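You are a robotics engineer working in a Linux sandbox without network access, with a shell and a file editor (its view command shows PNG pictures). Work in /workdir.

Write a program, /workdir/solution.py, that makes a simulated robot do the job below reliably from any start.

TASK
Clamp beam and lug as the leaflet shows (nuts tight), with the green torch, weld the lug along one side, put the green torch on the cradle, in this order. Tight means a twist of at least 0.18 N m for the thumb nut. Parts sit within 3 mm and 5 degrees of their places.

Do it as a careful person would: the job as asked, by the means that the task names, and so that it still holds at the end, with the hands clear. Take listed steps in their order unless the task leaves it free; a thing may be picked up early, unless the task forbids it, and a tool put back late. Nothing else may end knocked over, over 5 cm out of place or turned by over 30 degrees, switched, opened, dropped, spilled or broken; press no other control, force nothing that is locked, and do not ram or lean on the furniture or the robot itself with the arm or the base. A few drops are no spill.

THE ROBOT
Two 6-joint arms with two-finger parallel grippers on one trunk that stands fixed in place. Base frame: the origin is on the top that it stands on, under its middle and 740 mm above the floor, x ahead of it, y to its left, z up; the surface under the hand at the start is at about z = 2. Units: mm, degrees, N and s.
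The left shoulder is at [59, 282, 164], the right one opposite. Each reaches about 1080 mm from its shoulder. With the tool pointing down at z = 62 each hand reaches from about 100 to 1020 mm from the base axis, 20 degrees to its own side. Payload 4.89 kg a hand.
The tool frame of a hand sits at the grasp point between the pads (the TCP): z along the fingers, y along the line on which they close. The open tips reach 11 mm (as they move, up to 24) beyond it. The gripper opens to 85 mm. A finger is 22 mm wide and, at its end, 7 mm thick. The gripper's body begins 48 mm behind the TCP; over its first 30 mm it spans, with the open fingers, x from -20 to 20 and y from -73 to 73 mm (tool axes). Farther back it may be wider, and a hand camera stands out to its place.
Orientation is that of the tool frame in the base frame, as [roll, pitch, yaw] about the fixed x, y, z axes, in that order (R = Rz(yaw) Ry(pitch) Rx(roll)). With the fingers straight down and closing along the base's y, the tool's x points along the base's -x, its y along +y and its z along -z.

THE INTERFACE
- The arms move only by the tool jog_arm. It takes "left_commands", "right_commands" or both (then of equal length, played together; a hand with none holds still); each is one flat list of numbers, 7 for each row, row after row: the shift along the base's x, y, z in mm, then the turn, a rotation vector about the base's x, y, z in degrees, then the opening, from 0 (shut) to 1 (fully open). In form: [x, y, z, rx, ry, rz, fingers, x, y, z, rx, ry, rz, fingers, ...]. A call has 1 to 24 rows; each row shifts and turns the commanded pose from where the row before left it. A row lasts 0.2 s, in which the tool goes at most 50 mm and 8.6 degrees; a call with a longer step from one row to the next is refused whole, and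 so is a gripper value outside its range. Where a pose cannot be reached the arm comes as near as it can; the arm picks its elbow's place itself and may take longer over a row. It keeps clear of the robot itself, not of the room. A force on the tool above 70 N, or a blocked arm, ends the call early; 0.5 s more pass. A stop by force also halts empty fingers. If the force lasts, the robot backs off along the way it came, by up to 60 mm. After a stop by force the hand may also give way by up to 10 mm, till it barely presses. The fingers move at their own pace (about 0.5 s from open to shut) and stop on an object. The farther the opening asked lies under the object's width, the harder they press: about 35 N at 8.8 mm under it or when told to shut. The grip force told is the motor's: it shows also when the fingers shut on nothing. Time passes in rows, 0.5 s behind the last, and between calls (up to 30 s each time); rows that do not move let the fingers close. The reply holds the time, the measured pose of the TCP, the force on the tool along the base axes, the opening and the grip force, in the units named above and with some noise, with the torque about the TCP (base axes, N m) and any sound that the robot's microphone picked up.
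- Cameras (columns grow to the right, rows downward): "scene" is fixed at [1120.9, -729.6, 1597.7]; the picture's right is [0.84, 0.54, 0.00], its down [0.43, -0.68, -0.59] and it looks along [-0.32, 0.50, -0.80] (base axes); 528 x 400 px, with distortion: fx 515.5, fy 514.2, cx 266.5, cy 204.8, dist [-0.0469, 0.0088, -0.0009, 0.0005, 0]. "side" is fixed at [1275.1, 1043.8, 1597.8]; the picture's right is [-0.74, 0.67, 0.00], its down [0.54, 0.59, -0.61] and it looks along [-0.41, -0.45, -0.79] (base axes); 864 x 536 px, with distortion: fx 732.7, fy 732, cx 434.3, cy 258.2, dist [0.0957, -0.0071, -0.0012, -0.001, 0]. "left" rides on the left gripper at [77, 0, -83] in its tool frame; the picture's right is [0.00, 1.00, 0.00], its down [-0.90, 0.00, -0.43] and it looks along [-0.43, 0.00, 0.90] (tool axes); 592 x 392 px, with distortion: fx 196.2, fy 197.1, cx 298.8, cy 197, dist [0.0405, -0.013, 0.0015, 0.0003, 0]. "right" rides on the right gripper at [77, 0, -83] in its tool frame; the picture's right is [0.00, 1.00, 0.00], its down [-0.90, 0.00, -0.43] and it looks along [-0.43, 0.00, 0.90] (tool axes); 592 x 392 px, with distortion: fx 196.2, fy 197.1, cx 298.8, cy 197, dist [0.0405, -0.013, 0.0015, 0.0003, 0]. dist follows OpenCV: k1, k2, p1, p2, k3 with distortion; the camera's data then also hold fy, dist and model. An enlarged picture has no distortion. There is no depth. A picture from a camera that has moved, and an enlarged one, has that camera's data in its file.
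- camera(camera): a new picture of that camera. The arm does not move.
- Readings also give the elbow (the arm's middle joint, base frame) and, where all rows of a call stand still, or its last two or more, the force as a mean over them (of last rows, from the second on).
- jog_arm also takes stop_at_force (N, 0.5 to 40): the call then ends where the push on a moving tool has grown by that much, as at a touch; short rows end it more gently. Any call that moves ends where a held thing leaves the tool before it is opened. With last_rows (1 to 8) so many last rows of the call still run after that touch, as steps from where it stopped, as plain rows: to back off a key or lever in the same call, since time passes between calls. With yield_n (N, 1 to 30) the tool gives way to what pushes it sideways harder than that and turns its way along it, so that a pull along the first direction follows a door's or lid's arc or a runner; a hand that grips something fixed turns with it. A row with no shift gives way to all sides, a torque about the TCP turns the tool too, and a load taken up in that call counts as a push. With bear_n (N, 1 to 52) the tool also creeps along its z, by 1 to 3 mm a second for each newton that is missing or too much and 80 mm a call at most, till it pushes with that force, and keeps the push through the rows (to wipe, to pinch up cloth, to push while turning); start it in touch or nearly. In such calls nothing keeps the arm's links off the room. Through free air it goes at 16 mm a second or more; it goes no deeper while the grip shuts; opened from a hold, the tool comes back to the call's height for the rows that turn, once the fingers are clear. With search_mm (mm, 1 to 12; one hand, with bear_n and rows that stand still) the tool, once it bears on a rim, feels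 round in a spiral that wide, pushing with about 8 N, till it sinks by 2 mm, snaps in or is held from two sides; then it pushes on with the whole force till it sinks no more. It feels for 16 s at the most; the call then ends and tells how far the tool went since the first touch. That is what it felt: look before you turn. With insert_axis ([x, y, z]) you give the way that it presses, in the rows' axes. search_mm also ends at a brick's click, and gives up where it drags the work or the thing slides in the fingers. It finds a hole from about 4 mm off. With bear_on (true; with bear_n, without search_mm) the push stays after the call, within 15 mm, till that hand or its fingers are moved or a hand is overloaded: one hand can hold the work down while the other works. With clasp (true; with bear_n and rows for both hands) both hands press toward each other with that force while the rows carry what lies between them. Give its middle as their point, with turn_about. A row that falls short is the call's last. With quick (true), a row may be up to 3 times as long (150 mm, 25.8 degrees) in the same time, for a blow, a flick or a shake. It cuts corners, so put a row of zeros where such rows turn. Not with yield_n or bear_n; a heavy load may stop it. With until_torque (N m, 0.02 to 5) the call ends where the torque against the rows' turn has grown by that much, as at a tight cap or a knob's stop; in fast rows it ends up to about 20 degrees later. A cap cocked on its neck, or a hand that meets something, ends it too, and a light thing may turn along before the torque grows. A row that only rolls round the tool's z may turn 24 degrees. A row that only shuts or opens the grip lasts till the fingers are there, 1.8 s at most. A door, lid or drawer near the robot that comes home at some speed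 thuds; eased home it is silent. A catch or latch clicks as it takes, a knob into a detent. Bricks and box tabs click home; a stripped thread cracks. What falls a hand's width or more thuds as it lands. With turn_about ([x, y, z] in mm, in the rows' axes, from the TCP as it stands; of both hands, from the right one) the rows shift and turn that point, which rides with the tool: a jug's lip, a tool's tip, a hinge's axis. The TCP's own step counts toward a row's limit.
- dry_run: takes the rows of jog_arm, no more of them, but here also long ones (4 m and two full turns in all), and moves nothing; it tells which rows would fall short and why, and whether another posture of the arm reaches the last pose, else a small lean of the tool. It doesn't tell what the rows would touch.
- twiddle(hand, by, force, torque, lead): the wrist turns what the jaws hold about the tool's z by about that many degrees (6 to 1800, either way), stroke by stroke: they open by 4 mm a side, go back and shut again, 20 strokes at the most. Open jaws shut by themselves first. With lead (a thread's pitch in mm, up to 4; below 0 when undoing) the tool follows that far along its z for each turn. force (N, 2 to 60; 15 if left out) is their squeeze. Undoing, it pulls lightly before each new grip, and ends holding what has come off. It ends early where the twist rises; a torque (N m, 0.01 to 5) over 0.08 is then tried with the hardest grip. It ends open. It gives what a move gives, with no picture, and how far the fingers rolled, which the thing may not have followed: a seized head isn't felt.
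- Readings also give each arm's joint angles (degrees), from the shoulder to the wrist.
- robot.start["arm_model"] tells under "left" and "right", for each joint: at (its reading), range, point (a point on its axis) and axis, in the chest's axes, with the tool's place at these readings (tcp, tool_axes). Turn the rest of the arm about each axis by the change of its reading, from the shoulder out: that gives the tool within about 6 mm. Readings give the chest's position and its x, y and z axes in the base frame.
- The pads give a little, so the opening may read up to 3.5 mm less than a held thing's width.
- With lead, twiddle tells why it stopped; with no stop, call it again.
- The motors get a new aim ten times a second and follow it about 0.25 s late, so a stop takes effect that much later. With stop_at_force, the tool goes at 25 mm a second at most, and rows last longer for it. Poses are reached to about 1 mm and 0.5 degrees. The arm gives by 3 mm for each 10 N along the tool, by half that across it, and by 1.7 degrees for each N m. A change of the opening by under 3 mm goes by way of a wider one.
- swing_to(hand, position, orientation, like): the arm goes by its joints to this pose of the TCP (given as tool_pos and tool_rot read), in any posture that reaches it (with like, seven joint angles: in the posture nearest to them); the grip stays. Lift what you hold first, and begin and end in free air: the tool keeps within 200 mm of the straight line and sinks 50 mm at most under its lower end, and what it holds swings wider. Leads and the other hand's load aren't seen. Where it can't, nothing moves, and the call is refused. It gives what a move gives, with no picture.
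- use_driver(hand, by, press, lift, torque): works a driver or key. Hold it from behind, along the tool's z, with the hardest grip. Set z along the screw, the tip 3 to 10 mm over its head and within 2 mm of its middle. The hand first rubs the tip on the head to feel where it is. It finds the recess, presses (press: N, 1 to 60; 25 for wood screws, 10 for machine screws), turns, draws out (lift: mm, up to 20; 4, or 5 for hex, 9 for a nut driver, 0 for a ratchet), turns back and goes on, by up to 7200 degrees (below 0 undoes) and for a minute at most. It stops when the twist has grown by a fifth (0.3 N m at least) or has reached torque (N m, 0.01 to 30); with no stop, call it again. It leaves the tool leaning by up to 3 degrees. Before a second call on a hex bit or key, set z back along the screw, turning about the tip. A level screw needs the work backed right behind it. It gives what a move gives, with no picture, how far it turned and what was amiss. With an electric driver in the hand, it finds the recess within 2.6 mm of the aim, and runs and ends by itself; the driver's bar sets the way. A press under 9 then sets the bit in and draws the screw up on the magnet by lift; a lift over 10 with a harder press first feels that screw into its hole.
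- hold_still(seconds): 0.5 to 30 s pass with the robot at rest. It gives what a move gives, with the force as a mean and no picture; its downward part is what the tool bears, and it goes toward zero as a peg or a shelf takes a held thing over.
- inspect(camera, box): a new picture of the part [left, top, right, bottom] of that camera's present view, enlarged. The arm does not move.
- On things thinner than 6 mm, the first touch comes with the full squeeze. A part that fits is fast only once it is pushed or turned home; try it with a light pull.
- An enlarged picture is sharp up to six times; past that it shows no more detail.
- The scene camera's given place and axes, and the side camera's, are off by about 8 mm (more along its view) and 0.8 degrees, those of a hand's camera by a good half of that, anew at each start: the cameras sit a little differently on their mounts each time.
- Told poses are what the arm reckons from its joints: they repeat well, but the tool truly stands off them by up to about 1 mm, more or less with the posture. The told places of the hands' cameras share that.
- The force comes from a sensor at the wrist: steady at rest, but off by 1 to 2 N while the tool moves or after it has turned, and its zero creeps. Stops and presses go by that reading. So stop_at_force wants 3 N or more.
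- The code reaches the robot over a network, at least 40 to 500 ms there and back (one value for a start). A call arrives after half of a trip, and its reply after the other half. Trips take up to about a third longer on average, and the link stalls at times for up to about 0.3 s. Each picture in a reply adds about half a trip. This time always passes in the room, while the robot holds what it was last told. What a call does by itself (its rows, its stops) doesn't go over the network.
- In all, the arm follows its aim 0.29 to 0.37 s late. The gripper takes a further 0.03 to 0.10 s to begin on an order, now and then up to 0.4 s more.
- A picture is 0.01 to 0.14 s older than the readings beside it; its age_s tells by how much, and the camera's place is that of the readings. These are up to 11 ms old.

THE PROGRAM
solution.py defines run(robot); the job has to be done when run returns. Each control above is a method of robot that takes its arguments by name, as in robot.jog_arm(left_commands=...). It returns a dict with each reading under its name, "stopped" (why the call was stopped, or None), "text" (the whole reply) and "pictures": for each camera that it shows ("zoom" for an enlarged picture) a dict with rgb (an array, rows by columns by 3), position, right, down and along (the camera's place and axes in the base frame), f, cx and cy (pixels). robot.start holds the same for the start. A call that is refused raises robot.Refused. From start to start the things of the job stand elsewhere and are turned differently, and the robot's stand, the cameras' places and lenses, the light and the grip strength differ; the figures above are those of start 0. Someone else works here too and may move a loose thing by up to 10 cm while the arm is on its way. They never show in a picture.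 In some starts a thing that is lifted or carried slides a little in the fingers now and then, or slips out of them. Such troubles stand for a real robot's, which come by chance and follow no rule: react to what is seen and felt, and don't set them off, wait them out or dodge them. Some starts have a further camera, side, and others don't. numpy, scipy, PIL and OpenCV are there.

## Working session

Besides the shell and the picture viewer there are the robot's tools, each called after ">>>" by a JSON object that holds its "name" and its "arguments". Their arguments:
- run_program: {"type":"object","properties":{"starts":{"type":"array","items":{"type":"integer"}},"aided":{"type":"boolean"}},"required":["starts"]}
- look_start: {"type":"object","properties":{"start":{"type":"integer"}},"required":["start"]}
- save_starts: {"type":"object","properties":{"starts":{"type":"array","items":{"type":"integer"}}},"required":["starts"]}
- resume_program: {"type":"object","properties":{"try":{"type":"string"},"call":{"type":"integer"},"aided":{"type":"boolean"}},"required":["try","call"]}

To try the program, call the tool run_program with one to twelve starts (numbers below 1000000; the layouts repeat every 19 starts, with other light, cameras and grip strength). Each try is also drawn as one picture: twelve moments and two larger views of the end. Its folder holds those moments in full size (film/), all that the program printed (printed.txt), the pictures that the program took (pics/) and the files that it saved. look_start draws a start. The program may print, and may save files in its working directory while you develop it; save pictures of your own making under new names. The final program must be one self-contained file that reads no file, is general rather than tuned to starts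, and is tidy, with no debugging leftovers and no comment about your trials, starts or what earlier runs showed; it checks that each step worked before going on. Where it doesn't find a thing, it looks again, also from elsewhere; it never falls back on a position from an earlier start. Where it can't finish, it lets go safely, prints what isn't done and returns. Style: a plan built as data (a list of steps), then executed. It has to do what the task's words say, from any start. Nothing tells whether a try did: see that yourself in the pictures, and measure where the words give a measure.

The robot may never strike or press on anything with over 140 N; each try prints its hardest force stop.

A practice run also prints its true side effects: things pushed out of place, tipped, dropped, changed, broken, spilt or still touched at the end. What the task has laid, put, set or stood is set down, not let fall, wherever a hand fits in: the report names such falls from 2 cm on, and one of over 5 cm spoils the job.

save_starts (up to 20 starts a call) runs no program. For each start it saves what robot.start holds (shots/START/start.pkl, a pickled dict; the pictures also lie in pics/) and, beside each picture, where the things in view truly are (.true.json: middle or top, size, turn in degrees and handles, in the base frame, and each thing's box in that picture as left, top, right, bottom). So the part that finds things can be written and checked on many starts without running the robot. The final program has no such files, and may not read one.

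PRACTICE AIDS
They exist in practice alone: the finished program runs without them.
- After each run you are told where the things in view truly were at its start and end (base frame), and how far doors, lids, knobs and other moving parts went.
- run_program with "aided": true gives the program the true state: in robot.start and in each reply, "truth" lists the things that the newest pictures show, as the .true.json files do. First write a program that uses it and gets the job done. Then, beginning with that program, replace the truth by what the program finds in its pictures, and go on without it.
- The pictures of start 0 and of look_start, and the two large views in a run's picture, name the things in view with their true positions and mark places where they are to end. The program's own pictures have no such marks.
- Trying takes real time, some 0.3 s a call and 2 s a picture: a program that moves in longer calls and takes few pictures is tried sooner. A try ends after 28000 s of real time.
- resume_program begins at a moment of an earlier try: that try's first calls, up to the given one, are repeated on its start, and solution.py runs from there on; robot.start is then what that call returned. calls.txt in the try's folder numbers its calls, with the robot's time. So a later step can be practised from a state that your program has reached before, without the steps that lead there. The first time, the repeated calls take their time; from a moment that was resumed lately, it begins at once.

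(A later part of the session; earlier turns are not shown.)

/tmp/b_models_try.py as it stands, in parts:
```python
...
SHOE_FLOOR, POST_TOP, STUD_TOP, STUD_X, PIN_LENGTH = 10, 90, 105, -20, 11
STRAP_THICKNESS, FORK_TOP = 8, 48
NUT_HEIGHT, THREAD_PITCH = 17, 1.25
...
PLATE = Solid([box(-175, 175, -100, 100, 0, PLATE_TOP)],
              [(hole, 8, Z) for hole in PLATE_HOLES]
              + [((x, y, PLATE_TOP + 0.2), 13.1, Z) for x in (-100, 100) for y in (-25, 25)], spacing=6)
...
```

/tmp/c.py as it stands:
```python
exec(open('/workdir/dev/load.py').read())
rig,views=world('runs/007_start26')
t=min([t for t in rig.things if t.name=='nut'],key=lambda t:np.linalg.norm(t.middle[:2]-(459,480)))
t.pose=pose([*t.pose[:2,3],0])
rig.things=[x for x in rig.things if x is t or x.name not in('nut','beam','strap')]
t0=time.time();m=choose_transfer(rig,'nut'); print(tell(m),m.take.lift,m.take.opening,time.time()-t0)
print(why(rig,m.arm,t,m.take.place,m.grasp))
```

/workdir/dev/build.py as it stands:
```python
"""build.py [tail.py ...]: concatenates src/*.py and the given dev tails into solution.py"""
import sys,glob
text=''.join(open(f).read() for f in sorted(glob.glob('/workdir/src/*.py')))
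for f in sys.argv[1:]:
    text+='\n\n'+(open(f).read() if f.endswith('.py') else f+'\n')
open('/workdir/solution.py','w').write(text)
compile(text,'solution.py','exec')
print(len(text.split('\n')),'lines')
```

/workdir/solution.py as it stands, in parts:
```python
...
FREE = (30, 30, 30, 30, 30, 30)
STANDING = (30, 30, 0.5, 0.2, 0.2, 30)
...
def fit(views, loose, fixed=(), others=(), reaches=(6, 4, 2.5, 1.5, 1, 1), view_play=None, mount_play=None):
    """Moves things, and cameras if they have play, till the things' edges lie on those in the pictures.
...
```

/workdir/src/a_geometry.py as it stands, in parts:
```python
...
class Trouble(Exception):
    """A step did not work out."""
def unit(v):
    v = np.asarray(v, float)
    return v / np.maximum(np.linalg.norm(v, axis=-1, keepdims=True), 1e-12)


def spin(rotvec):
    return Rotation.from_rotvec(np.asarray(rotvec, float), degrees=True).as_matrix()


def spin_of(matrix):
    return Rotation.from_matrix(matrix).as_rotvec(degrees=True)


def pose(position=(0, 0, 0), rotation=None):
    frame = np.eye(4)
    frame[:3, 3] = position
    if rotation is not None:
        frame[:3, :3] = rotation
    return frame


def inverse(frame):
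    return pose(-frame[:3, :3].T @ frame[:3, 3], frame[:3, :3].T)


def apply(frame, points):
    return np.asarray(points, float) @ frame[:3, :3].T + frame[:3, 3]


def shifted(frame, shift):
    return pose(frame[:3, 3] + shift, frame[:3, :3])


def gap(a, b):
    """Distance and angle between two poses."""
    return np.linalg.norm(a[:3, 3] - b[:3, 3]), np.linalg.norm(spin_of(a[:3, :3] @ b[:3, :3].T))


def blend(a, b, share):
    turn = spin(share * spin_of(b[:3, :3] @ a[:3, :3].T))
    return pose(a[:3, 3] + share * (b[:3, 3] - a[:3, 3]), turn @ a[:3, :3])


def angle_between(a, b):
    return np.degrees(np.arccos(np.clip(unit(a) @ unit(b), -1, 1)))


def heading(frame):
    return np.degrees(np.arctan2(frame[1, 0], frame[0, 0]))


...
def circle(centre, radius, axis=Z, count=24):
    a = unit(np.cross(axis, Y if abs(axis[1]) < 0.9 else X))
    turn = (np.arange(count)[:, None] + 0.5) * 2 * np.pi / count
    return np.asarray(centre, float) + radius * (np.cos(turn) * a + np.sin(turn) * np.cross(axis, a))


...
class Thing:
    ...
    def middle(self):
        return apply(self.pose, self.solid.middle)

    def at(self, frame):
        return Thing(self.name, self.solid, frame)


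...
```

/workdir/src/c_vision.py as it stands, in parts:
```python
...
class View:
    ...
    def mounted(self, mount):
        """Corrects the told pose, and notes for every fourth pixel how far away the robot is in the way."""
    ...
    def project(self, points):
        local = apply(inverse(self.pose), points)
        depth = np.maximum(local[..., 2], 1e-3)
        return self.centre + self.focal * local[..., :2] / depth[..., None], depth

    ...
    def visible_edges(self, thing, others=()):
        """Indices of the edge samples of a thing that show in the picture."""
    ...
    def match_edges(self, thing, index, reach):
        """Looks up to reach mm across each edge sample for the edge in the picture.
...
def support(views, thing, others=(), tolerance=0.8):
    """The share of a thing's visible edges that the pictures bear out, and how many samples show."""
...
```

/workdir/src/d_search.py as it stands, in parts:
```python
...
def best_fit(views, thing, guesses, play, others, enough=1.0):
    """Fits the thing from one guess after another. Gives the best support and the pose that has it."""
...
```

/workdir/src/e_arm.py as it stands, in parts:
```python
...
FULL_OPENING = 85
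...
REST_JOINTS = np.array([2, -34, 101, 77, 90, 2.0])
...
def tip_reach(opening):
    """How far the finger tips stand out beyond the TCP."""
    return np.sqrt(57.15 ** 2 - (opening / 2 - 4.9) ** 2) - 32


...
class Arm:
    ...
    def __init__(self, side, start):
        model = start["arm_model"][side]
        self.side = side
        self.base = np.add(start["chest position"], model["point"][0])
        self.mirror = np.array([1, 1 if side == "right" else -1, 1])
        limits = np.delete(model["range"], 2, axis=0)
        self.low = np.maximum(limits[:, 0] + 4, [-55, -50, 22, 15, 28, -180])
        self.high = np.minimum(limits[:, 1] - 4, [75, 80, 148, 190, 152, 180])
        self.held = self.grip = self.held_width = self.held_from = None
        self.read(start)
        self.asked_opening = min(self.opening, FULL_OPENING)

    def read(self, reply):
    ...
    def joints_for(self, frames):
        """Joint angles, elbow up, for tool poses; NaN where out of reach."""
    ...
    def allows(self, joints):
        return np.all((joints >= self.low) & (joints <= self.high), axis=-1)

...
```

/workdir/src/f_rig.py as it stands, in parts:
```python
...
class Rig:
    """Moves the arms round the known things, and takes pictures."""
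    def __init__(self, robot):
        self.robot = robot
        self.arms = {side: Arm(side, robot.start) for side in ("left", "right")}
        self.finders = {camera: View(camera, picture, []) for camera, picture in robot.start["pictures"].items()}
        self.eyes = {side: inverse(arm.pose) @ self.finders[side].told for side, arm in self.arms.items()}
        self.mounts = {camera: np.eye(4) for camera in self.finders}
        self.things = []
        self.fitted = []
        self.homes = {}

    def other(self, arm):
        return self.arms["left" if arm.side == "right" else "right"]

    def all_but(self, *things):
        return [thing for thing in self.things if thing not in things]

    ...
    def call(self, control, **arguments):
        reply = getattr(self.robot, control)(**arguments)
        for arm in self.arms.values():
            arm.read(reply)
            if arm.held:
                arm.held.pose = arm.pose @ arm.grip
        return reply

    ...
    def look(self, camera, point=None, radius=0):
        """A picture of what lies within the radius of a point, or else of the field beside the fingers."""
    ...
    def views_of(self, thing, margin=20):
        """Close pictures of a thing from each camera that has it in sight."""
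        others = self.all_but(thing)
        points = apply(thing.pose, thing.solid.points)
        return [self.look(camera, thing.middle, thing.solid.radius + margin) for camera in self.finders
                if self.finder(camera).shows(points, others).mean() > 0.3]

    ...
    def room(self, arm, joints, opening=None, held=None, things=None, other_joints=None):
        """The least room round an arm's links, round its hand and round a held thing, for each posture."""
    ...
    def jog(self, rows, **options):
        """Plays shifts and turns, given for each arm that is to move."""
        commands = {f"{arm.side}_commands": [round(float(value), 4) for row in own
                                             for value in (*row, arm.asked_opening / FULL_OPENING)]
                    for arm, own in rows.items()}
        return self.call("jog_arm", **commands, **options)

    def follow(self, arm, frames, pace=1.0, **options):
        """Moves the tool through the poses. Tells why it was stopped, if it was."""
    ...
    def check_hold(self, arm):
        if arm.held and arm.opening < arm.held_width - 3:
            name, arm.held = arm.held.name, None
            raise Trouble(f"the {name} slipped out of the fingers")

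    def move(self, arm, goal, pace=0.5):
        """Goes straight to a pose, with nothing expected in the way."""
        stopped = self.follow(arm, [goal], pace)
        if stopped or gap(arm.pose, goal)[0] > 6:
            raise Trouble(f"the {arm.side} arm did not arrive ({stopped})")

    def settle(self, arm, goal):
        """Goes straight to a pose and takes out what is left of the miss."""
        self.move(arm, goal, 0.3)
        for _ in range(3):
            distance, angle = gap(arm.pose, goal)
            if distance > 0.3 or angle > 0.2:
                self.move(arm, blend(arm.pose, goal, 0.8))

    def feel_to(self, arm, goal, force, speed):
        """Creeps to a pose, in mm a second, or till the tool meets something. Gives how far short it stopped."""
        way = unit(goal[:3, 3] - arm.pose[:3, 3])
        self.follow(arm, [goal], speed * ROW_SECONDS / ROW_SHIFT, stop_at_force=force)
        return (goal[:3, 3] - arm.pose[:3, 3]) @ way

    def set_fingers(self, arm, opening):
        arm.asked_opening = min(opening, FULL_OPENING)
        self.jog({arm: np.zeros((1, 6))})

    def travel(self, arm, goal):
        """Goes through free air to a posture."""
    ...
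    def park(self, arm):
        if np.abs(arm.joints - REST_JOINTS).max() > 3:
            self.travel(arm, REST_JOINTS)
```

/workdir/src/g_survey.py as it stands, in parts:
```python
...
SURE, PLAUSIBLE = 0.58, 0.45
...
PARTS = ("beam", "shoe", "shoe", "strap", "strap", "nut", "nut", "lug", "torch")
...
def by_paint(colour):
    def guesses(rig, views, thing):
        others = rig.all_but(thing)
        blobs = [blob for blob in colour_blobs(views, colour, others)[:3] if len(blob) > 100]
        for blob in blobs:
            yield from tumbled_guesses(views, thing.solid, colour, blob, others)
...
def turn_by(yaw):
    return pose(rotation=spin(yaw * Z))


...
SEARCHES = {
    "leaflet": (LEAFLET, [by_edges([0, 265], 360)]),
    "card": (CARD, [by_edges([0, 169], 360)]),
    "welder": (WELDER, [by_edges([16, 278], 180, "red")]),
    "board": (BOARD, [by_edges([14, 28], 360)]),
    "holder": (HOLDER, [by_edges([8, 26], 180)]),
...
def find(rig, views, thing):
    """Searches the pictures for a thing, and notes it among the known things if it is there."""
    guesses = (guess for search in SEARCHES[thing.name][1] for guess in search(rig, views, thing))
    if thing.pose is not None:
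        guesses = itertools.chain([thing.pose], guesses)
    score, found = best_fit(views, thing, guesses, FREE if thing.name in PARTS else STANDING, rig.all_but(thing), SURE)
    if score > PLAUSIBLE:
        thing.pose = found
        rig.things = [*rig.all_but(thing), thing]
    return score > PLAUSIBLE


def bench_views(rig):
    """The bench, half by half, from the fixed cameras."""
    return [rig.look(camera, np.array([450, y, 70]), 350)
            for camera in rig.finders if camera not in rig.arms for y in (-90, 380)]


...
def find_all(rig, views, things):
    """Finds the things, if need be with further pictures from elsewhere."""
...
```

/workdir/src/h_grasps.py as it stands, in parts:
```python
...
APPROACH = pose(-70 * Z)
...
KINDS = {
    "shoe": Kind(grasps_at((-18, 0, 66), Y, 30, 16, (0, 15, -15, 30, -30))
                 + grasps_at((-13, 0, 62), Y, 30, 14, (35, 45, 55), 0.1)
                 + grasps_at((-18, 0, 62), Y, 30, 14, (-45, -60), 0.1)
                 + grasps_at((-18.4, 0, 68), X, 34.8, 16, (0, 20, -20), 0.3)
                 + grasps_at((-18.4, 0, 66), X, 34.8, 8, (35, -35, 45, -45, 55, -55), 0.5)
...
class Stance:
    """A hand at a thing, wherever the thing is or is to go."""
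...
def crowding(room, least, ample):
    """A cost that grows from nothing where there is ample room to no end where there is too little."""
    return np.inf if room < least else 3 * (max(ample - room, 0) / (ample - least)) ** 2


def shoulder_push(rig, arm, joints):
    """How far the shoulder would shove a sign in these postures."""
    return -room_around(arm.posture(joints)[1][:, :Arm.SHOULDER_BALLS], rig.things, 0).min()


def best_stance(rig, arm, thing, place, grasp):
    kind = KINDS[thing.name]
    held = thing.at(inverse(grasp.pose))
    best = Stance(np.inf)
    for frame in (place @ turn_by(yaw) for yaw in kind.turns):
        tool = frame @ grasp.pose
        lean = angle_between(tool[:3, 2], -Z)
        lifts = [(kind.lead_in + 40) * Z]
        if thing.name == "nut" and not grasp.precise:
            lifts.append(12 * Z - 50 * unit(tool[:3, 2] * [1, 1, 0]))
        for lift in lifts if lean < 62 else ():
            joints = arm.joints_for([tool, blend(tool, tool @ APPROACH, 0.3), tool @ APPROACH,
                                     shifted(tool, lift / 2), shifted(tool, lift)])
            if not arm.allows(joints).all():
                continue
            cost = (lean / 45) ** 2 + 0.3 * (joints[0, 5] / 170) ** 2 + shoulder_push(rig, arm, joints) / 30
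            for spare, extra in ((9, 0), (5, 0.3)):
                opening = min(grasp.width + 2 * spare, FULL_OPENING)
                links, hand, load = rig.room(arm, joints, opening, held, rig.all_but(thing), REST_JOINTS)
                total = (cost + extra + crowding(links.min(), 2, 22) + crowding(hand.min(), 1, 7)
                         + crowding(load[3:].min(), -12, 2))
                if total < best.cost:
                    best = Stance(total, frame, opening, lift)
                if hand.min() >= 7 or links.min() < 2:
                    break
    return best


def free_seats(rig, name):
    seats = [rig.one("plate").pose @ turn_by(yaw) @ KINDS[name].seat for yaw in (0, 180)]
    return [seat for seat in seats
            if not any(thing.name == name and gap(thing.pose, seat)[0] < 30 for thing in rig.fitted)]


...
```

```bash
cd /workdir && python - <<'E'
p='src/h_grasps.py'; s=open(p).read()
a=s.index('def best_stance'); b=s.index('def free_seats')
s=s[:a]+'''def way_cost(rig, arm, thing, frames, opening, held=None):
    """What it costs to take the hand, open so far or with the thing in it, through these poses."""
    joints = arm.joints_for(frames)
    if not arm.allows(joints).all():
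        return np.inf
    links, hand, load = rig.room(arm, joints, opening, held, rig.all_but(thing), REST_JOINTS)
    return (crowding(links.min(), 2, 22) + crowding(hand.min(), 1, 7) + crowding(load[1:].min(), -3, 2)
            + 0.3 * (joints[0, 5] / 170) ** 2 + shoulder_push(rig, arm, joints) / 30)


def best_stance(rig, arm, thing, place, grasp):
    kind = KINDS[thing.name]
    held = thing.at(inverse(grasp.pose))
    best = Stance(np.inf)
    for frame in (place @ turn_by(yaw) for yaw in kind.turns):
        tool = frame @ grasp.pose
        lean = angle_between(tool[:3, 2], -Z)
        if lean > 62:
            continue
        way_in = [tool, blend(tool, tool @ APPROACH, 0.3), tool @ APPROACH]
        openings = np.minimum(grasp.width + np.array([18, 10]), FULL_OPENING)
        going_in = [way_cost(rig, arm, thing, way_in, opening) + 0.3 * k for k, opening in enumerate(openings)]
        if min(going_in) >= best.cost:
            continue
        lifts = [(kind.lead_in + 40) * Z]
        if lean > 10 and not kind.lead_in:
            lifts.append(10 * Z - 50 * unit(tool[:3, 2] * [1, 1, 0]))
        going_out = [way_cost(rig, arm, thing, [shifted(tool, share * lift) for share in (0, 0.4, 0.7, 1)],
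                              grasp.width, held) for lift in lifts]
        cost = (lean / 45) ** 2 + max(min(going_in), min(going_out))
        if cost < best.cost:
            best = Stance(cost, frame, openings[np.argmin(going_in)], lifts[np.argmin(going_out)])
    return best


'''+s[b:]
open(p,'w').write(s)
E
python /tmp/c.py
```

```text
nut [458. 480.] l w29 STOP to [320. 115.] cost 8.3 (1.7 1.6) lean 35 35 [ 38.3  -32.14  10.  ] 47 10.870890378952026
l w29 lean 35 q[-11.  20. 118. 115. 116. -45.] [(-6.1, 'torch', 3, 12), (3.5, 'cradle', 0, 29)] [40. -6.]
```

```bash
cd /workdir && cat > src/i_handling.py <<'E'


# ---------------------------------------------------------------- taking things and putting them down

FIXTURES = ("plate", "board", "holder", "cradle")
SIGNS = ("card", "leaflet")
CLOSE_VIEW_PLAY = (0.7, 0.7, 0.7, 0.08, 0.08, 0.08)
HOVER, OVERTRAVEL = 8, 2.5


def levelled(frame):
    """The pose with a slight tilt taken out."""
    if angle_between(frame[:3, 2], Z) > 8:
        return frame
    return pose(frame[:3, 3], spin(heading(frame) * Z))


def measure(rig, thing, guesses=()):
    """Fits a thing to close pictures, among the things that stand fast. Tells whether the pictures bear it out."""
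    rig.call("hold_still", seconds=0.5)
    views, others = rig.views_of(thing), rig.all_but(thing)
    landmarks = [other for other in others if other.name in FIXTURES or other in rig.fitted]
    play = (3, 3, 3, 0.1, 0.1, 0.01) if thing.name == "nut" else (3, 3, 3, 2, 2, 2)
    seen = thing.at(thing.pose)
    for retry in (False, True):
        if retry:
            seen.pose = best_fit(views, thing, [thing.pose, *guesses], FREE, others, SURE + 0.1)[1]
        for view in views:
            view.mounted(rig.mounts[view.camera])
        fit(views, {seen: play}, landmarks, others, (2.5, 2, 1.5, 1, 0.7), CLOSE_VIEW_PLAY)
        score = support(views, seen, others)[0]
        if score > SURE + 0.1:
            break
    if score > PLAUSIBLE:
        thing.pose = seen.pose
    return score > PLAUSIBLE


def measure_grip(rig, arm):
    """Finds out how the held thing sits in the fingers."""
    pad = pose((tip_reach(arm.opening) - 10) * Z)
    slides = [arm.pose @ pad @ pose(rotation=spin(angle * Y)) @ inverse(pad) @ arm.grip
              for angle in (7, -7, 15, -15, 25, -25, 38, -38)]
    thing = arm.held
    if not measure(rig, thing, slides):
        rig.check_hold(arm)
        raise Trouble(f"the {thing.name} cannot be made out in the fingers")
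    arm.grip = inverse(arm.pose) @ thing.pose


def check_bench(rig):
    """Makes sure that the loose things are where they were, and finds those that are not."""
    for arm in rig.arms.values():
        rig.park(arm)
    views = [rig.look("left"), rig.look("right"), *bench_views(rig)]
    moved = []
    for thing in rig.all_but(*rig.fitted):
        score, count = support(views, thing, rig.things, 1.5)
        if thing.name in SIGNS and score < SURE:
            find(rig, views, thing)
        if thing.name in PARTS and (thing in rig.lost or count > 40 and score < 0.3):
            moved.append(thing)
    rig.lost = moved
    find_all(rig, views, moved)
    rig.lost = []


def take(rig, transfer):
    arm, thing, grasp = transfer.arm, transfer.thing, transfer.grasp
    rig.park(rig.other(arm))
    rig.set_fingers(arm, transfer.take.opening)
    thing.pose = transfer.take.place
    rig.travel(arm, arm.joints_for(thing.pose @ grasp.pose @ APPROACH)[0])
    rig.lost.append(thing)
    if not measure(rig, thing) or np.any(np.array(gap(thing.pose, transfer.take.place)) > 8):
        raise Trouble(f"the {thing.name} is not where it was")

    tool = thing.pose @ grasp.pose
    rig.settle(arm, tool @ APPROACH)
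    arm.way_out = [arm.pose]
    if rig.feel_to(arm, tool, 8, 20) > 2.5:
        raise Trouble(f"the fingers met something on their way to the {thing.name}")
    rig.set_fingers(arm, 0)
    if not -4.5 < arm.opening - grasp.width < 2.5 or arm.opening < 1.5:
        raise Trouble(f"the fingers missed the {thing.name}")

    arm.held, arm.grip, arm.held_width, arm.held_from = thing, inverse(grasp.pose), arm.opening, thing.pose
    arm.way_out = []
    rig.move(arm, shifted(arm.pose, transfer.take.lift), 0.15)
    measure_grip(rig, arm)


def line_up(rig, arm, place):
    """Brings the held thing to a pose, looking and correcting."""
    for _ in range(5):
        rig.settle(arm, place @ inverse(arm.grip))
        measure_grip(rig, arm)
        if np.all(np.array(gap(arm.held.pose, place)) < 0.7):
            return
    raise Trouble(f"the {arm.held.name} does not keep its place in the fingers")


def lower(rig, arm, place, lead_in, force=8):
    """Carries the held thing over a place and lets it down, lead_in being the depth of what guides it there."""
    hover = shifted(place, (lead_in + HOVER) * Z)
    rig.travel(arm, arm.joints_for(shifted(hover, 25 * Z) @ inverse(arm.grip))[0])
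    measure_grip(rig, arm)
    for aside in (0 * X, 0 * X, X, -X, Y, -Y):
        line_up(rig, arm, shifted(hover, aside))
        goal = shifted(place, aside) @ inverse(arm.grip)
        rig.settle(arm, shifted(goal, (lead_in + 4) * Z))
        if rig.feel_to(arm, shifted(goal, -OVERTRAVEL * Z), force, 8) < OVERTRAVEL + 2:
            return
        rig.move(arm, shifted(goal, (lead_in + HOVER) * Z), 0.1)
        measure_grip(rig, arm)
    raise Trouble(f"the {arm.held.name} does not go down into its place")


def let_go(rig, arm, opening):
    arm.held, arm.way_out = None, [arm.pose @ APPROACH]
    rig.set_fingers(arm, opening)
    withdraw(rig, arm)


def withdraw(rig, arm):
    if arm.way_out:
        rig.follow(arm, arm.way_out, 0.25)
        arm.way_out = []


def screw_on(rig, arm):
    """Runs the nut down from the top of its stud, and tightens it."""
    arm.held, arm.way_out = None, [arm.pose @ APPROACH]
    for _ in range(4):
        reply = rig.call("twiddle", hand=arm.side, by=1800, force=15, torque=0.3, lead=THREAD_PITCH)
        arm.asked_opening = arm.opening
        if "twist" in reply["text"]:
            break


def fit_part(rig, name):
    """Brings a loose part to its seat, if need be by way of stops where the grip is changed."""
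    for _ in range(4):
        check_bench(rig)
        transfer = choose_transfer(rig, name)
        arm, thing, place = transfer.arm, transfer.thing, transfer.leave.place
        take(rig, transfer)
        pinned = name == "shoe" and place[2, 2] > 0.9
        lower(rig, arm, place, KINDS[name].lead_in if transfer.final or pinned else 0)
        if name == "nut" and transfer.final:
            screw_on(rig, arm)
            place = thing.pose = shifted(place, (POST_TOP + STRAP_THICKNESS - STUD_TOP) * Z)
        let_go(rig, arm, transfer.leave.opening)
        if not measure(rig, thing):
            raise Trouble(f"the {name} is not where it was put")
        rig.lost.remove(thing)
        if transfer.final:
            distance, angle = gap(thing.pose, place)
            if distance > 2.2 or angle > 3.5:
                raise Trouble(f"the {name} sits {distance:.1f} mm and {angle:.1f} degrees off its place")
            if name == "shoe":
                thing.pose = place
            rig.fitted.append(thing)
            return
    raise Trouble(f"the {name} does not come to lie so that it can be fitted")
E
python - <<'E'
p='/workdir/src/f_rig.py'; s=open(p).read()
s=s.replace("        self.fitted = []\n","        self.fitted = []\n        self.lost = []\n")
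open(p,'w').write(s)
p='/workdir/src/e_arm.py'; s=open(p).read()
s=s.replace("        self.read(start)\n","        self.way_out = []\n        self.read(start)\n")
open(p,'w').write(s)
p='/workdir/src/g_survey.py'; s=open(p).read()
s=s.replace('''        others = rig.all_but(thing)
        blobs''','''        others = rig.all_but(thing, *rig.lost)
        blobs''')
s=s.replace('''    score, found = best_fit(views, thing, guesses, FREE if thing.name in PARTS else STANDING, rig.all_but(thing), SURE)
    if score > PLAUSIBLE:
        thing.pose = found
        rig.things = [*rig.all_but(thing), thing]
''','''    play = FREE if thing.name in PARTS and thing.name != "nut" else STANDING
    score, found = best_fit(views, thing, guesses, play, rig.all_but(thing, *rig.lost), SURE)
    if score > PLAUSIBLE:
        thing.pose = found
        rig.things = [*rig.all_but(thing), thing]
        rig.lost = [other for other in rig.lost if other is not thing]
''')
open(p,'w').write(s)
p='/workdir/src/i_handling.py'; s=open(p).read()
s=s.replace("    find_all(rig, views, moved)\n    rig.lost = []\n","    find_all(rig, views, moved)\n")
open(p,'w').write(s)
E
cat > src/k_plan.py <<'E'


# ---------------------------------------------------------------- the plan

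ATTEMPTS = 6


@dataclass
class Step:
    title: str
    action: object
    arguments: tuple = ()


PLAN = [
    Step("look the bench over", survey),
    Step("stand the first shoe in its ringed holes", fit_part, ("shoe",)),
    Step("stand the second shoe in its ringed holes", fit_part, ("shoe",)),
    Step("lay the beam into the shoes", fit_part, ("beam",)),
    Step("put the first strap on its stud", fit_part, ("strap",)),
    Step("put the second strap on its stud", fit_part, ("strap",)),
    Step("screw the first nut tight", fit_part, ("nut",)),
    Step("screw the second nut tight", fit_part, ("nut",)),
    Step("set the lug into the forks", fit_part, ("lug",)),
]


def free_hands(rig):
    """Puts what a hand holds back where it came from, and draws the hands away."""
    for arm in (rig.arms["right"], rig.arms["left"]):
        if arm.held:
            lower(rig, arm, arm.held_from, KINDS[arm.held.name].lead_in)
            let_go(rig, arm, arm.opening + 12)
        elif arm.way_out:
            rig.set_fingers(arm, max(arm.asked_opening, arm.opening + 12 * (arm.squeeze > 3)))
            withdraw(rig, arm)


def carry_out(rig, step):
    for _ in range(ATTEMPTS):
        try:
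            free_hands(rig)
            step.action(rig, *step.arguments)
            return True
        except (Trouble, rig.robot.Refused) as trouble:
            print(f"{step.title}: {trouble}")
    return False


def run(robot):
    rig = Rig(robot)
    for number, step in enumerate(PLAN):
        if not carry_out(rig, step):
            print("Not done: " + "; ".join(left.title for left in PLAN[number:]))
            break
    free_hands(rig)
E
cat > dev/h.py <<'E'
# ---- dev harness
import pickle, time, traceback, os, sys
np.set_printoptions(precision=2, suppress=True, linewidth=200)
DEV = dict(n=0, log=None, k=0, rig=None)
RESUME = None   # (state file, first step)
LAST = None
def log(*a):
    if DEV['log'] is None: DEV['log'] = open('log.txt', 'w')
    print(*a, file=DEV['log'], flush=True)
def brief(p): return f"{p[:3,3].round(1)} h{heading(p):.1f} t{angle_between(p[:3,2],Z):.1f}"
class Spy:
    def __init__(s, robot): s._r = robot; s.start = robot.start; s.Refused = robot.Refused
    def __getattr__(s, name):
        def f(**k):
            try: r = getattr(s._r, name)(**k)
            except s._r.Refused as e:
                log('  REFUSED', name, e); raise
            DEV['n'] += 1
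            if name not in ('inspect', 'camera'):
                sides = [x for x in ('left', 'right') if x + '_commands' in k or k.get('hand') == x]
                extra = [l for l in r['text'].split('\n') if l and not l.startswith(('left_', 'right_', 'chest', 'clock'))]
                who = [fr.name for fr in traceback.extract_stack()[-8:-1] if fr.name not in ('call', 'jog', 'follow', 'wrapped')][-2:]
                if sides or extra:
                    log(f"  {DEV['n']} {r.get('clock')}s {'/'.join(who)}", *[f"{x[0]} {r[x+'_tool_pos']} F{r[x+'_contact_force']} T{r[x+'_wrist_torque']} o{r[x+'_opening']} g{r[x+'_grasp_force']}".replace(', ', ' ') for x in sides], *extra)
            elif 'truth' in r: DEV['truth'] = r['truth']
            return r
        return f
def _draw(v, things, others):
    im = v.rgb[..., ::-1].copy()
    for t in things:
        i = v.visible_edges(t, [*things, *others])
        if not len(i): continue
        px, _ = v.project(apply(t.pose, t.solid.points[i])); _, _, m, c, ps = v.match_edges(t, i, 0.8)
        for p, ok in zip(px, (np.abs(m) < np.maximum(0.8, 1.1 * ps)) & (c > 0.25)):
            cv2.circle(im, tuple((p * 16).round().astype(int)), 14, ((0, 255, 0) if t is things[0] else (255, 255, 0)) if ok else (0, 0, 255), -1, cv2.LINE_AA, 4)
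    return cv2.resize(im, (int(im.shape[1] * 392 / im.shape[0]), 392), interpolation=cv2.INTER_AREA)
def _state(rig):
    ix = {id(t): k for k, t in enumerate(rig.things)}
    return dict(mounts=rig.mounts, things=[(t.name, t.pose) for t in rig.things], fitted=[ix[id(t)] for t in rig.fitted], lost=[ix[id(t)] for t in rig.lost], homes=rig.homes,
                arms={s: (ix.get(id(a.held)), a.grip, a.held_width, a.held_from, a.asked_opening, a.way_out, a.pose, a.opening) for s, a in rig.arms.items()}, call=DEV['n'])
def _pack(v): return dict(camera=v.camera, balls=v.robot_balls, jpg=cv2.imencode('.jpg', v.rgb, [1, 97])[1], picture=dict(f=v.focal, cx=v.centre[0], cy=v.centre[1], position=v.told[:3, 3], right=v.told[:3, 0], down=v.told[:3, 1], along=v.told[:3, 2]))
_look = Rig.look
def _spy_look(self, *a, **k):
    v = _look(self, *a, **k); DEV.setdefault('views', []).append(v); return v
Rig.look = _spy_look
_measure = measure
def measure(rig, thing, *a, **k):
    before = thing.pose; DEV['views'] = []; state = _state(rig)
    ok = _measure(rig, thing, *a, **k)
    views = DEV['views']; DEV['k'] += 1; others = rig.all_but(thing)
    log(f" M{DEV['k']} {thing.name} {ok} {brief(thing.pose)} moved {thing.pose[:3,3]-before[:3,3]} {spin_of(thing.pose[:3,:3]@before[:3,:3].T)}", ' '.join('%s %.2f/%d' % (v.camera[:2], *support([v], thing, others)) for v in views))
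    pickle.dump(dict(state=state, index=rig.things.index(thing), after=thing.pose, views=[_pack(v) for v in views], poses=[v.pose for v in views]), open(f"m{DEV['k']:03d}.pkl", 'wb'))
    return ok
_find = find
def find(rig, views, thing):
    t = time.process_time(); ok = _find(rig, views, thing)
    log(f" find {thing.name} {ok} {len(views)} views", brief(thing.pose) + ' %.2f/%d' % support(views, thing, rig.things, 1.2) if ok else '', f'{time.process_time()-t:.0f}s')
    return ok
def _with_views(f):
    def wrapped(rig):
        DEV['views'] = []; state = _state(rig)
        try: f(rig)
        finally:
            DEV['k'] += 1
            pickle.dump(dict(state=state, end=_state(rig), views=[_pack(v) for v in DEV['views']]), open(f"b{DEV['k']:03d}.pkl", 'wb'))
        log(f" B{DEV['k']}", ' '.join('%s %.2f/%d' % (t.name, *support(DEV['views'][:2 * len(rig.finders) - 2], t, rig.things, 1.5)) for t in rig.things if t.name in PARTS + SIGNS))
    return wrapped
check_bench = _with_views(check_bench)
PLAN[0].action = _with_views(survey)
_choose = choose_transfer
def choose_transfer(rig, name):
    t = time.process_time(); m = _choose(rig, name)
    a, b = m.take.place @ m.grasp.pose, m.leave.place @ m.grasp.pose
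    log(f" PLAN {name} {m.thing.middle.round()} {m.arm.side} w{m.grasp.width:.0f} {'' if m.final else 'STOP'} to {brief(m.leave.place)} cost {m.cost:.1f} ({m.take.cost:.1f} {m.leave.cost:.1f}) lean {angle_between(a[:3,2],-Z):.0f} {angle_between(b[:3,2],-Z):.0f} {time.process_time()-t:.0f}s")
    return m
_print = print
def print(*a, **k):
    _print(*a, **k)
    if 'file' not in k: log('!!', *a)
_carry = carry_out
def carry_out(rig, step):
    k = ALL.index(step); DEV['rig'] = rig
    pickle.dump(_state(rig), open(f'state{k}.pkl', 'wb'))
    log(f"STEP {k} {step.title} (call {DEV['n']}, {time.time()-DEV['t0']:.0f}s)")
    return _carry(rig, step)
ALL = list(PLAN)
_init = Rig.__init__
def _resumed(self, robot):
    if RESUME:
        first = pickle.load(open(f'/workdir/runs/{RESUME[0]}/first.pkl', 'rb'))
        robot.start = {**first, **{k: v for k, v in robot.hold_still(seconds=0.5).items() if k != 'pictures'}}
    pickle.dump(robot.start, open('first.pkl', 'wb'))
    _init(self, robot)
    if RESUME:
        s = pickle.load(open(f'/workdir/runs/{RESUME[0]}/state{RESUME[1]}.pkl', 'rb'))
        self.mounts, self.homes = s['mounts'], s['homes']; DEV['n'] += s['call']
        self.things = [Thing(n, PLATE if n == 'plate' else SEARCHES[n][0], p) for n, p in s['things']]
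        self.fitted, self.lost = [[self.things[k] for k in s[key]] for key in ('fitted', 'lost')]
        for side, a in self.arms.items():
            h, a.grip, a.held_width, a.held_from, a.asked_opening, a.way_out = s['arms'][side][:6]
            a.held = None if h is None else self.things[h]
Rig.__init__ = _resumed
_run = run
def run(robot):
    DEV['t0'] = time.time()
    PLAN[:] = ALL[RESUME[1] if RESUME else 0:LAST]
    try: _run(Spy(robot))
    except Exception:
        print(traceback.format_exc()[-900:])
    if DEV['rig']: pickle.dump(_state(DEV['rig']), open(f'state{LAST or len(ALL)}.pkl', 'wb'))
    log(f"END call {DEV['n']} {time.time()-DEV['t0']:.0f}s")
E
python dev/build.py dev/h.py "ATTEMPTS=2"
```

```text
1606 lines
```

>>> {"name": "run_program", "arguments": {"starts": [4,6]}}

```text
start 4: the program ran to its end; ended at 324 s after 182 calls; force stops 0; side effects: none; picture: runs/008_start4/film.png
truly, at the start (base frame, mm): beam shoe middle [659.0, -260.0, 61.0], turned 174.0 degrees; forked strap middle [374.0, -47.0, 24.0], turned -72.0 degrees; beam shoe middle [671.0, -70.0, 60.0], turned -74.0 degrees; forked strap middle [396.0, -198.0, 24.0], turned -148.0 degrees; narrow beam middle [686.0, 89.0, 40.0], turned 97.0 degrees; lifting lug middle [390.0, 410.0, 49.0], turned 90.0 degrees; thumb nut middle [693.0, 439.0, 9.0], turned 23.0 degrees; thumb nut middle [648.0, 283.0, 9.0], turned -74.0 degrees; green torch middle [553.0, 482.0, 63.0], turned 115.0 degrees; cradle top [553.0, 482.0, 69.0], turned 115.0 degrees; weld card middle [191.0, 230.0, 84.0], turned 90.0 degrees; leaflet middle [184.0, -143.0, 133.0], turned 91.0 degrees; green torch trigger middle [551.0, 502.0, 85.0], slid to -0.0 (shut 0.0,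 open 5.0); bench welder switch middle [296.0, 682.0, 188.0], turned to 90.0 degrees (shut 0.0, open 90.0)
truly, at the end (base frame, mm): beam shoe middle [490.0, 256.0, 89.0], turned 90.0 degrees; forked strap middle [374.0, -47.0, 24.0], turned -72.0 degrees; beam shoe middle [490.0, 44.0, 89.0], turned -90.0 degrees; forked strap middle [396.0, -198.0, 24.0], turned -148.0 degrees; narrow beam middle [697.0, 90.0, 23.0], turned 102.0 degrees; lifting lug middle [390.0, 410.0, 49.0], turned 90.0 degrees; thumb nut middle [693.0, 439.0, 9.0], turned 23.0 degrees; thumb nut middle [648.0, 283.0, 9.0], turned -74.0 degrees; green torch middle [553.0, 482.0, 63.0], turned 115.0 degrees; cradle top [553.0, 482.0, 69.0], turned 115.0 degrees; leaflet middle [184.0, -143.0, 133.0], turned 91.0 degrees; weld card middle [199.0, 232.0, 84.0], turned 87.0 degrees
truly, parts that move: green torch trigger slides from 0 (shut) to 5 (open) mm: -0 at the start, -0 to -0 on the way, -0 at the end; bench welder switch turns from 0 (shut) to 90 (open) degrees: 90 at the start, 90 to 90 on the way, 90 at the end
lay the beam into the shoes: the beam slipped out of the fingers
lay the beam into the shoes: no hand can take the beam as it lies
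Not done: lay the beam into the shoes; put the first strap on its stud; put the second strap on its stud; screw the first nut tight; screw the second nut tight; set the lug into the forks

start 6: the program ran to its end; ended at 938 s after 587 calls; force stops 0; side effects: lw nut0 is still touched; picture: runs/008_start6/film.png
truly, at the start (base frame, mm): beam shoe middle [687.0, -134.0, 59.0], turned 136.0 degrees; forked strap middle [544.0, -111.0, 47.0], turned -168.0 degrees; beam shoe middle [680.0, 28.0, 59.0], turned -150.0 degrees; forked strap middle [403.0, 1.0, 24.0], turned 84.0 degrees; narrow beam middle [641.0, 244.0, 40.0], turned 94.0 degrees; lifting lug middle [390.0, 510.0, 49.0], turned 90.0 degrees; thumb nut middle [563.0, 451.0, 9.0], turned 12.0 degrees; thumb nut middle [660.0, 481.0, 9.0], turned -175.0 degrees; green torch middle [553.0, 582.0, 63.0], turned 115.0 degrees; cradle top [553.0, 582.0, 69.0], turned 115.0 degrees; leaflet middle [196.0, -66.0, 133.0], turned 95.0 degrees; green torch trigger middle [551.0, 602.0, 85.0], slid to -0.0 (shut 0.0, open 5.0)
truly, at the end (base frame, mm): beam shoe middle [490.0, 356.0, 89.0], turned 89.0 degrees; forked strap middle [489.0, 329.0, 151.0], turned 90.0 degrees; beam shoe middle [490.0, 144.0, 89.0], turned -90.0 degrees; forked strap middle [490.0, 171.0, 151.0], turned -90.0 degrees; narrow beam middle [490.0, 250.0, 92.0], turned 90.0 degrees; lifting lug middle [390.0, 510.0, 49.0], turned 90.0 degrees; thumb nut middle [569.0, 449.0, 19.0], turned 42.0 degrees; thumb nut middle [490.0, 370.0, 149.0], turned -71.0 degrees; green torch middle [553.0, 582.0, 63.0], turned 115.0 degrees; cradle top [553.0, 582.0, 69.0], turned 115.0 degrees; green torch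 trigger middle [551.0, 602.0, 85.0], slid to -0.0 (shut 0.0, open 5.0); weld card middle [225.0, 334.0, 84.0], turned 98.0 degrees; green torch lead middle [533.0, 824.0, 17.0]; leaflet middle [196.0, -66.0, 133.0], turned 95.0 degrees
truly, parts that move: green torch trigger slides from 0 (shut) to 5 (open) mm: -0 at the start, -0 to -0 on the way, -0 at the end; bench welder switch turns from 0 (shut) to 90 (open) degrees: 90 at the start, 90 to 90 on the way, 90 at the end
lay the beam into the shoes: the beam is not where it was
screw the second nut tight: the nut does not keep its place in the fingers
screw the second nut tight: the nut does not keep its place in the fingers
Not done: screw the second nut tight; set the lug into the forks
ent call last):
  File "solution.py", line 1598, in run
    try: _run(Spy(robot))
         ~~~~^^^^^^^^^^^^
  File "solution.py", line 1489, in run
    free_hands(rig)
    ~~~~~~~~~~^^^^^
  File "solution.py", line 1465, in free_hands
    lower(rig, arm, arm.held_from, KINDS[arm.held.name].lead_in)
    ~~~~~^^^^^^^^^^^^^^^^^^^^^^^^^^^^^^^^^^^^^^^^^^^^^^^^^^^^^^^
  File "solution.py", line 1377, in lower
    line_up(rig, arm, shifted(hover, aside))
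    ~~~~~~~^^^^^^^^^^^^^^^^^^^^^^^^^^^^^^^^^
  File "solution.py", line 1364, in line_up
    rig.settle(arm, place @ inverse(arm.grip))
    ~~~~~~~~~~^^^^^^^^^^^^^^^^^^^^^^^^^^^^^^^^
  File "solution.py", line 898, in settle
    self.move(arm, goal, 0.3)
    ~~~~~~~~~^^^^^^^^^^^^^^^^
  File "solution.py", line 894, in move
    raise Trouble(f"the {arm.side} arm did not arrive ({stopped})")
<run_path>.Trouble: the left arm did not arrive (None)
```

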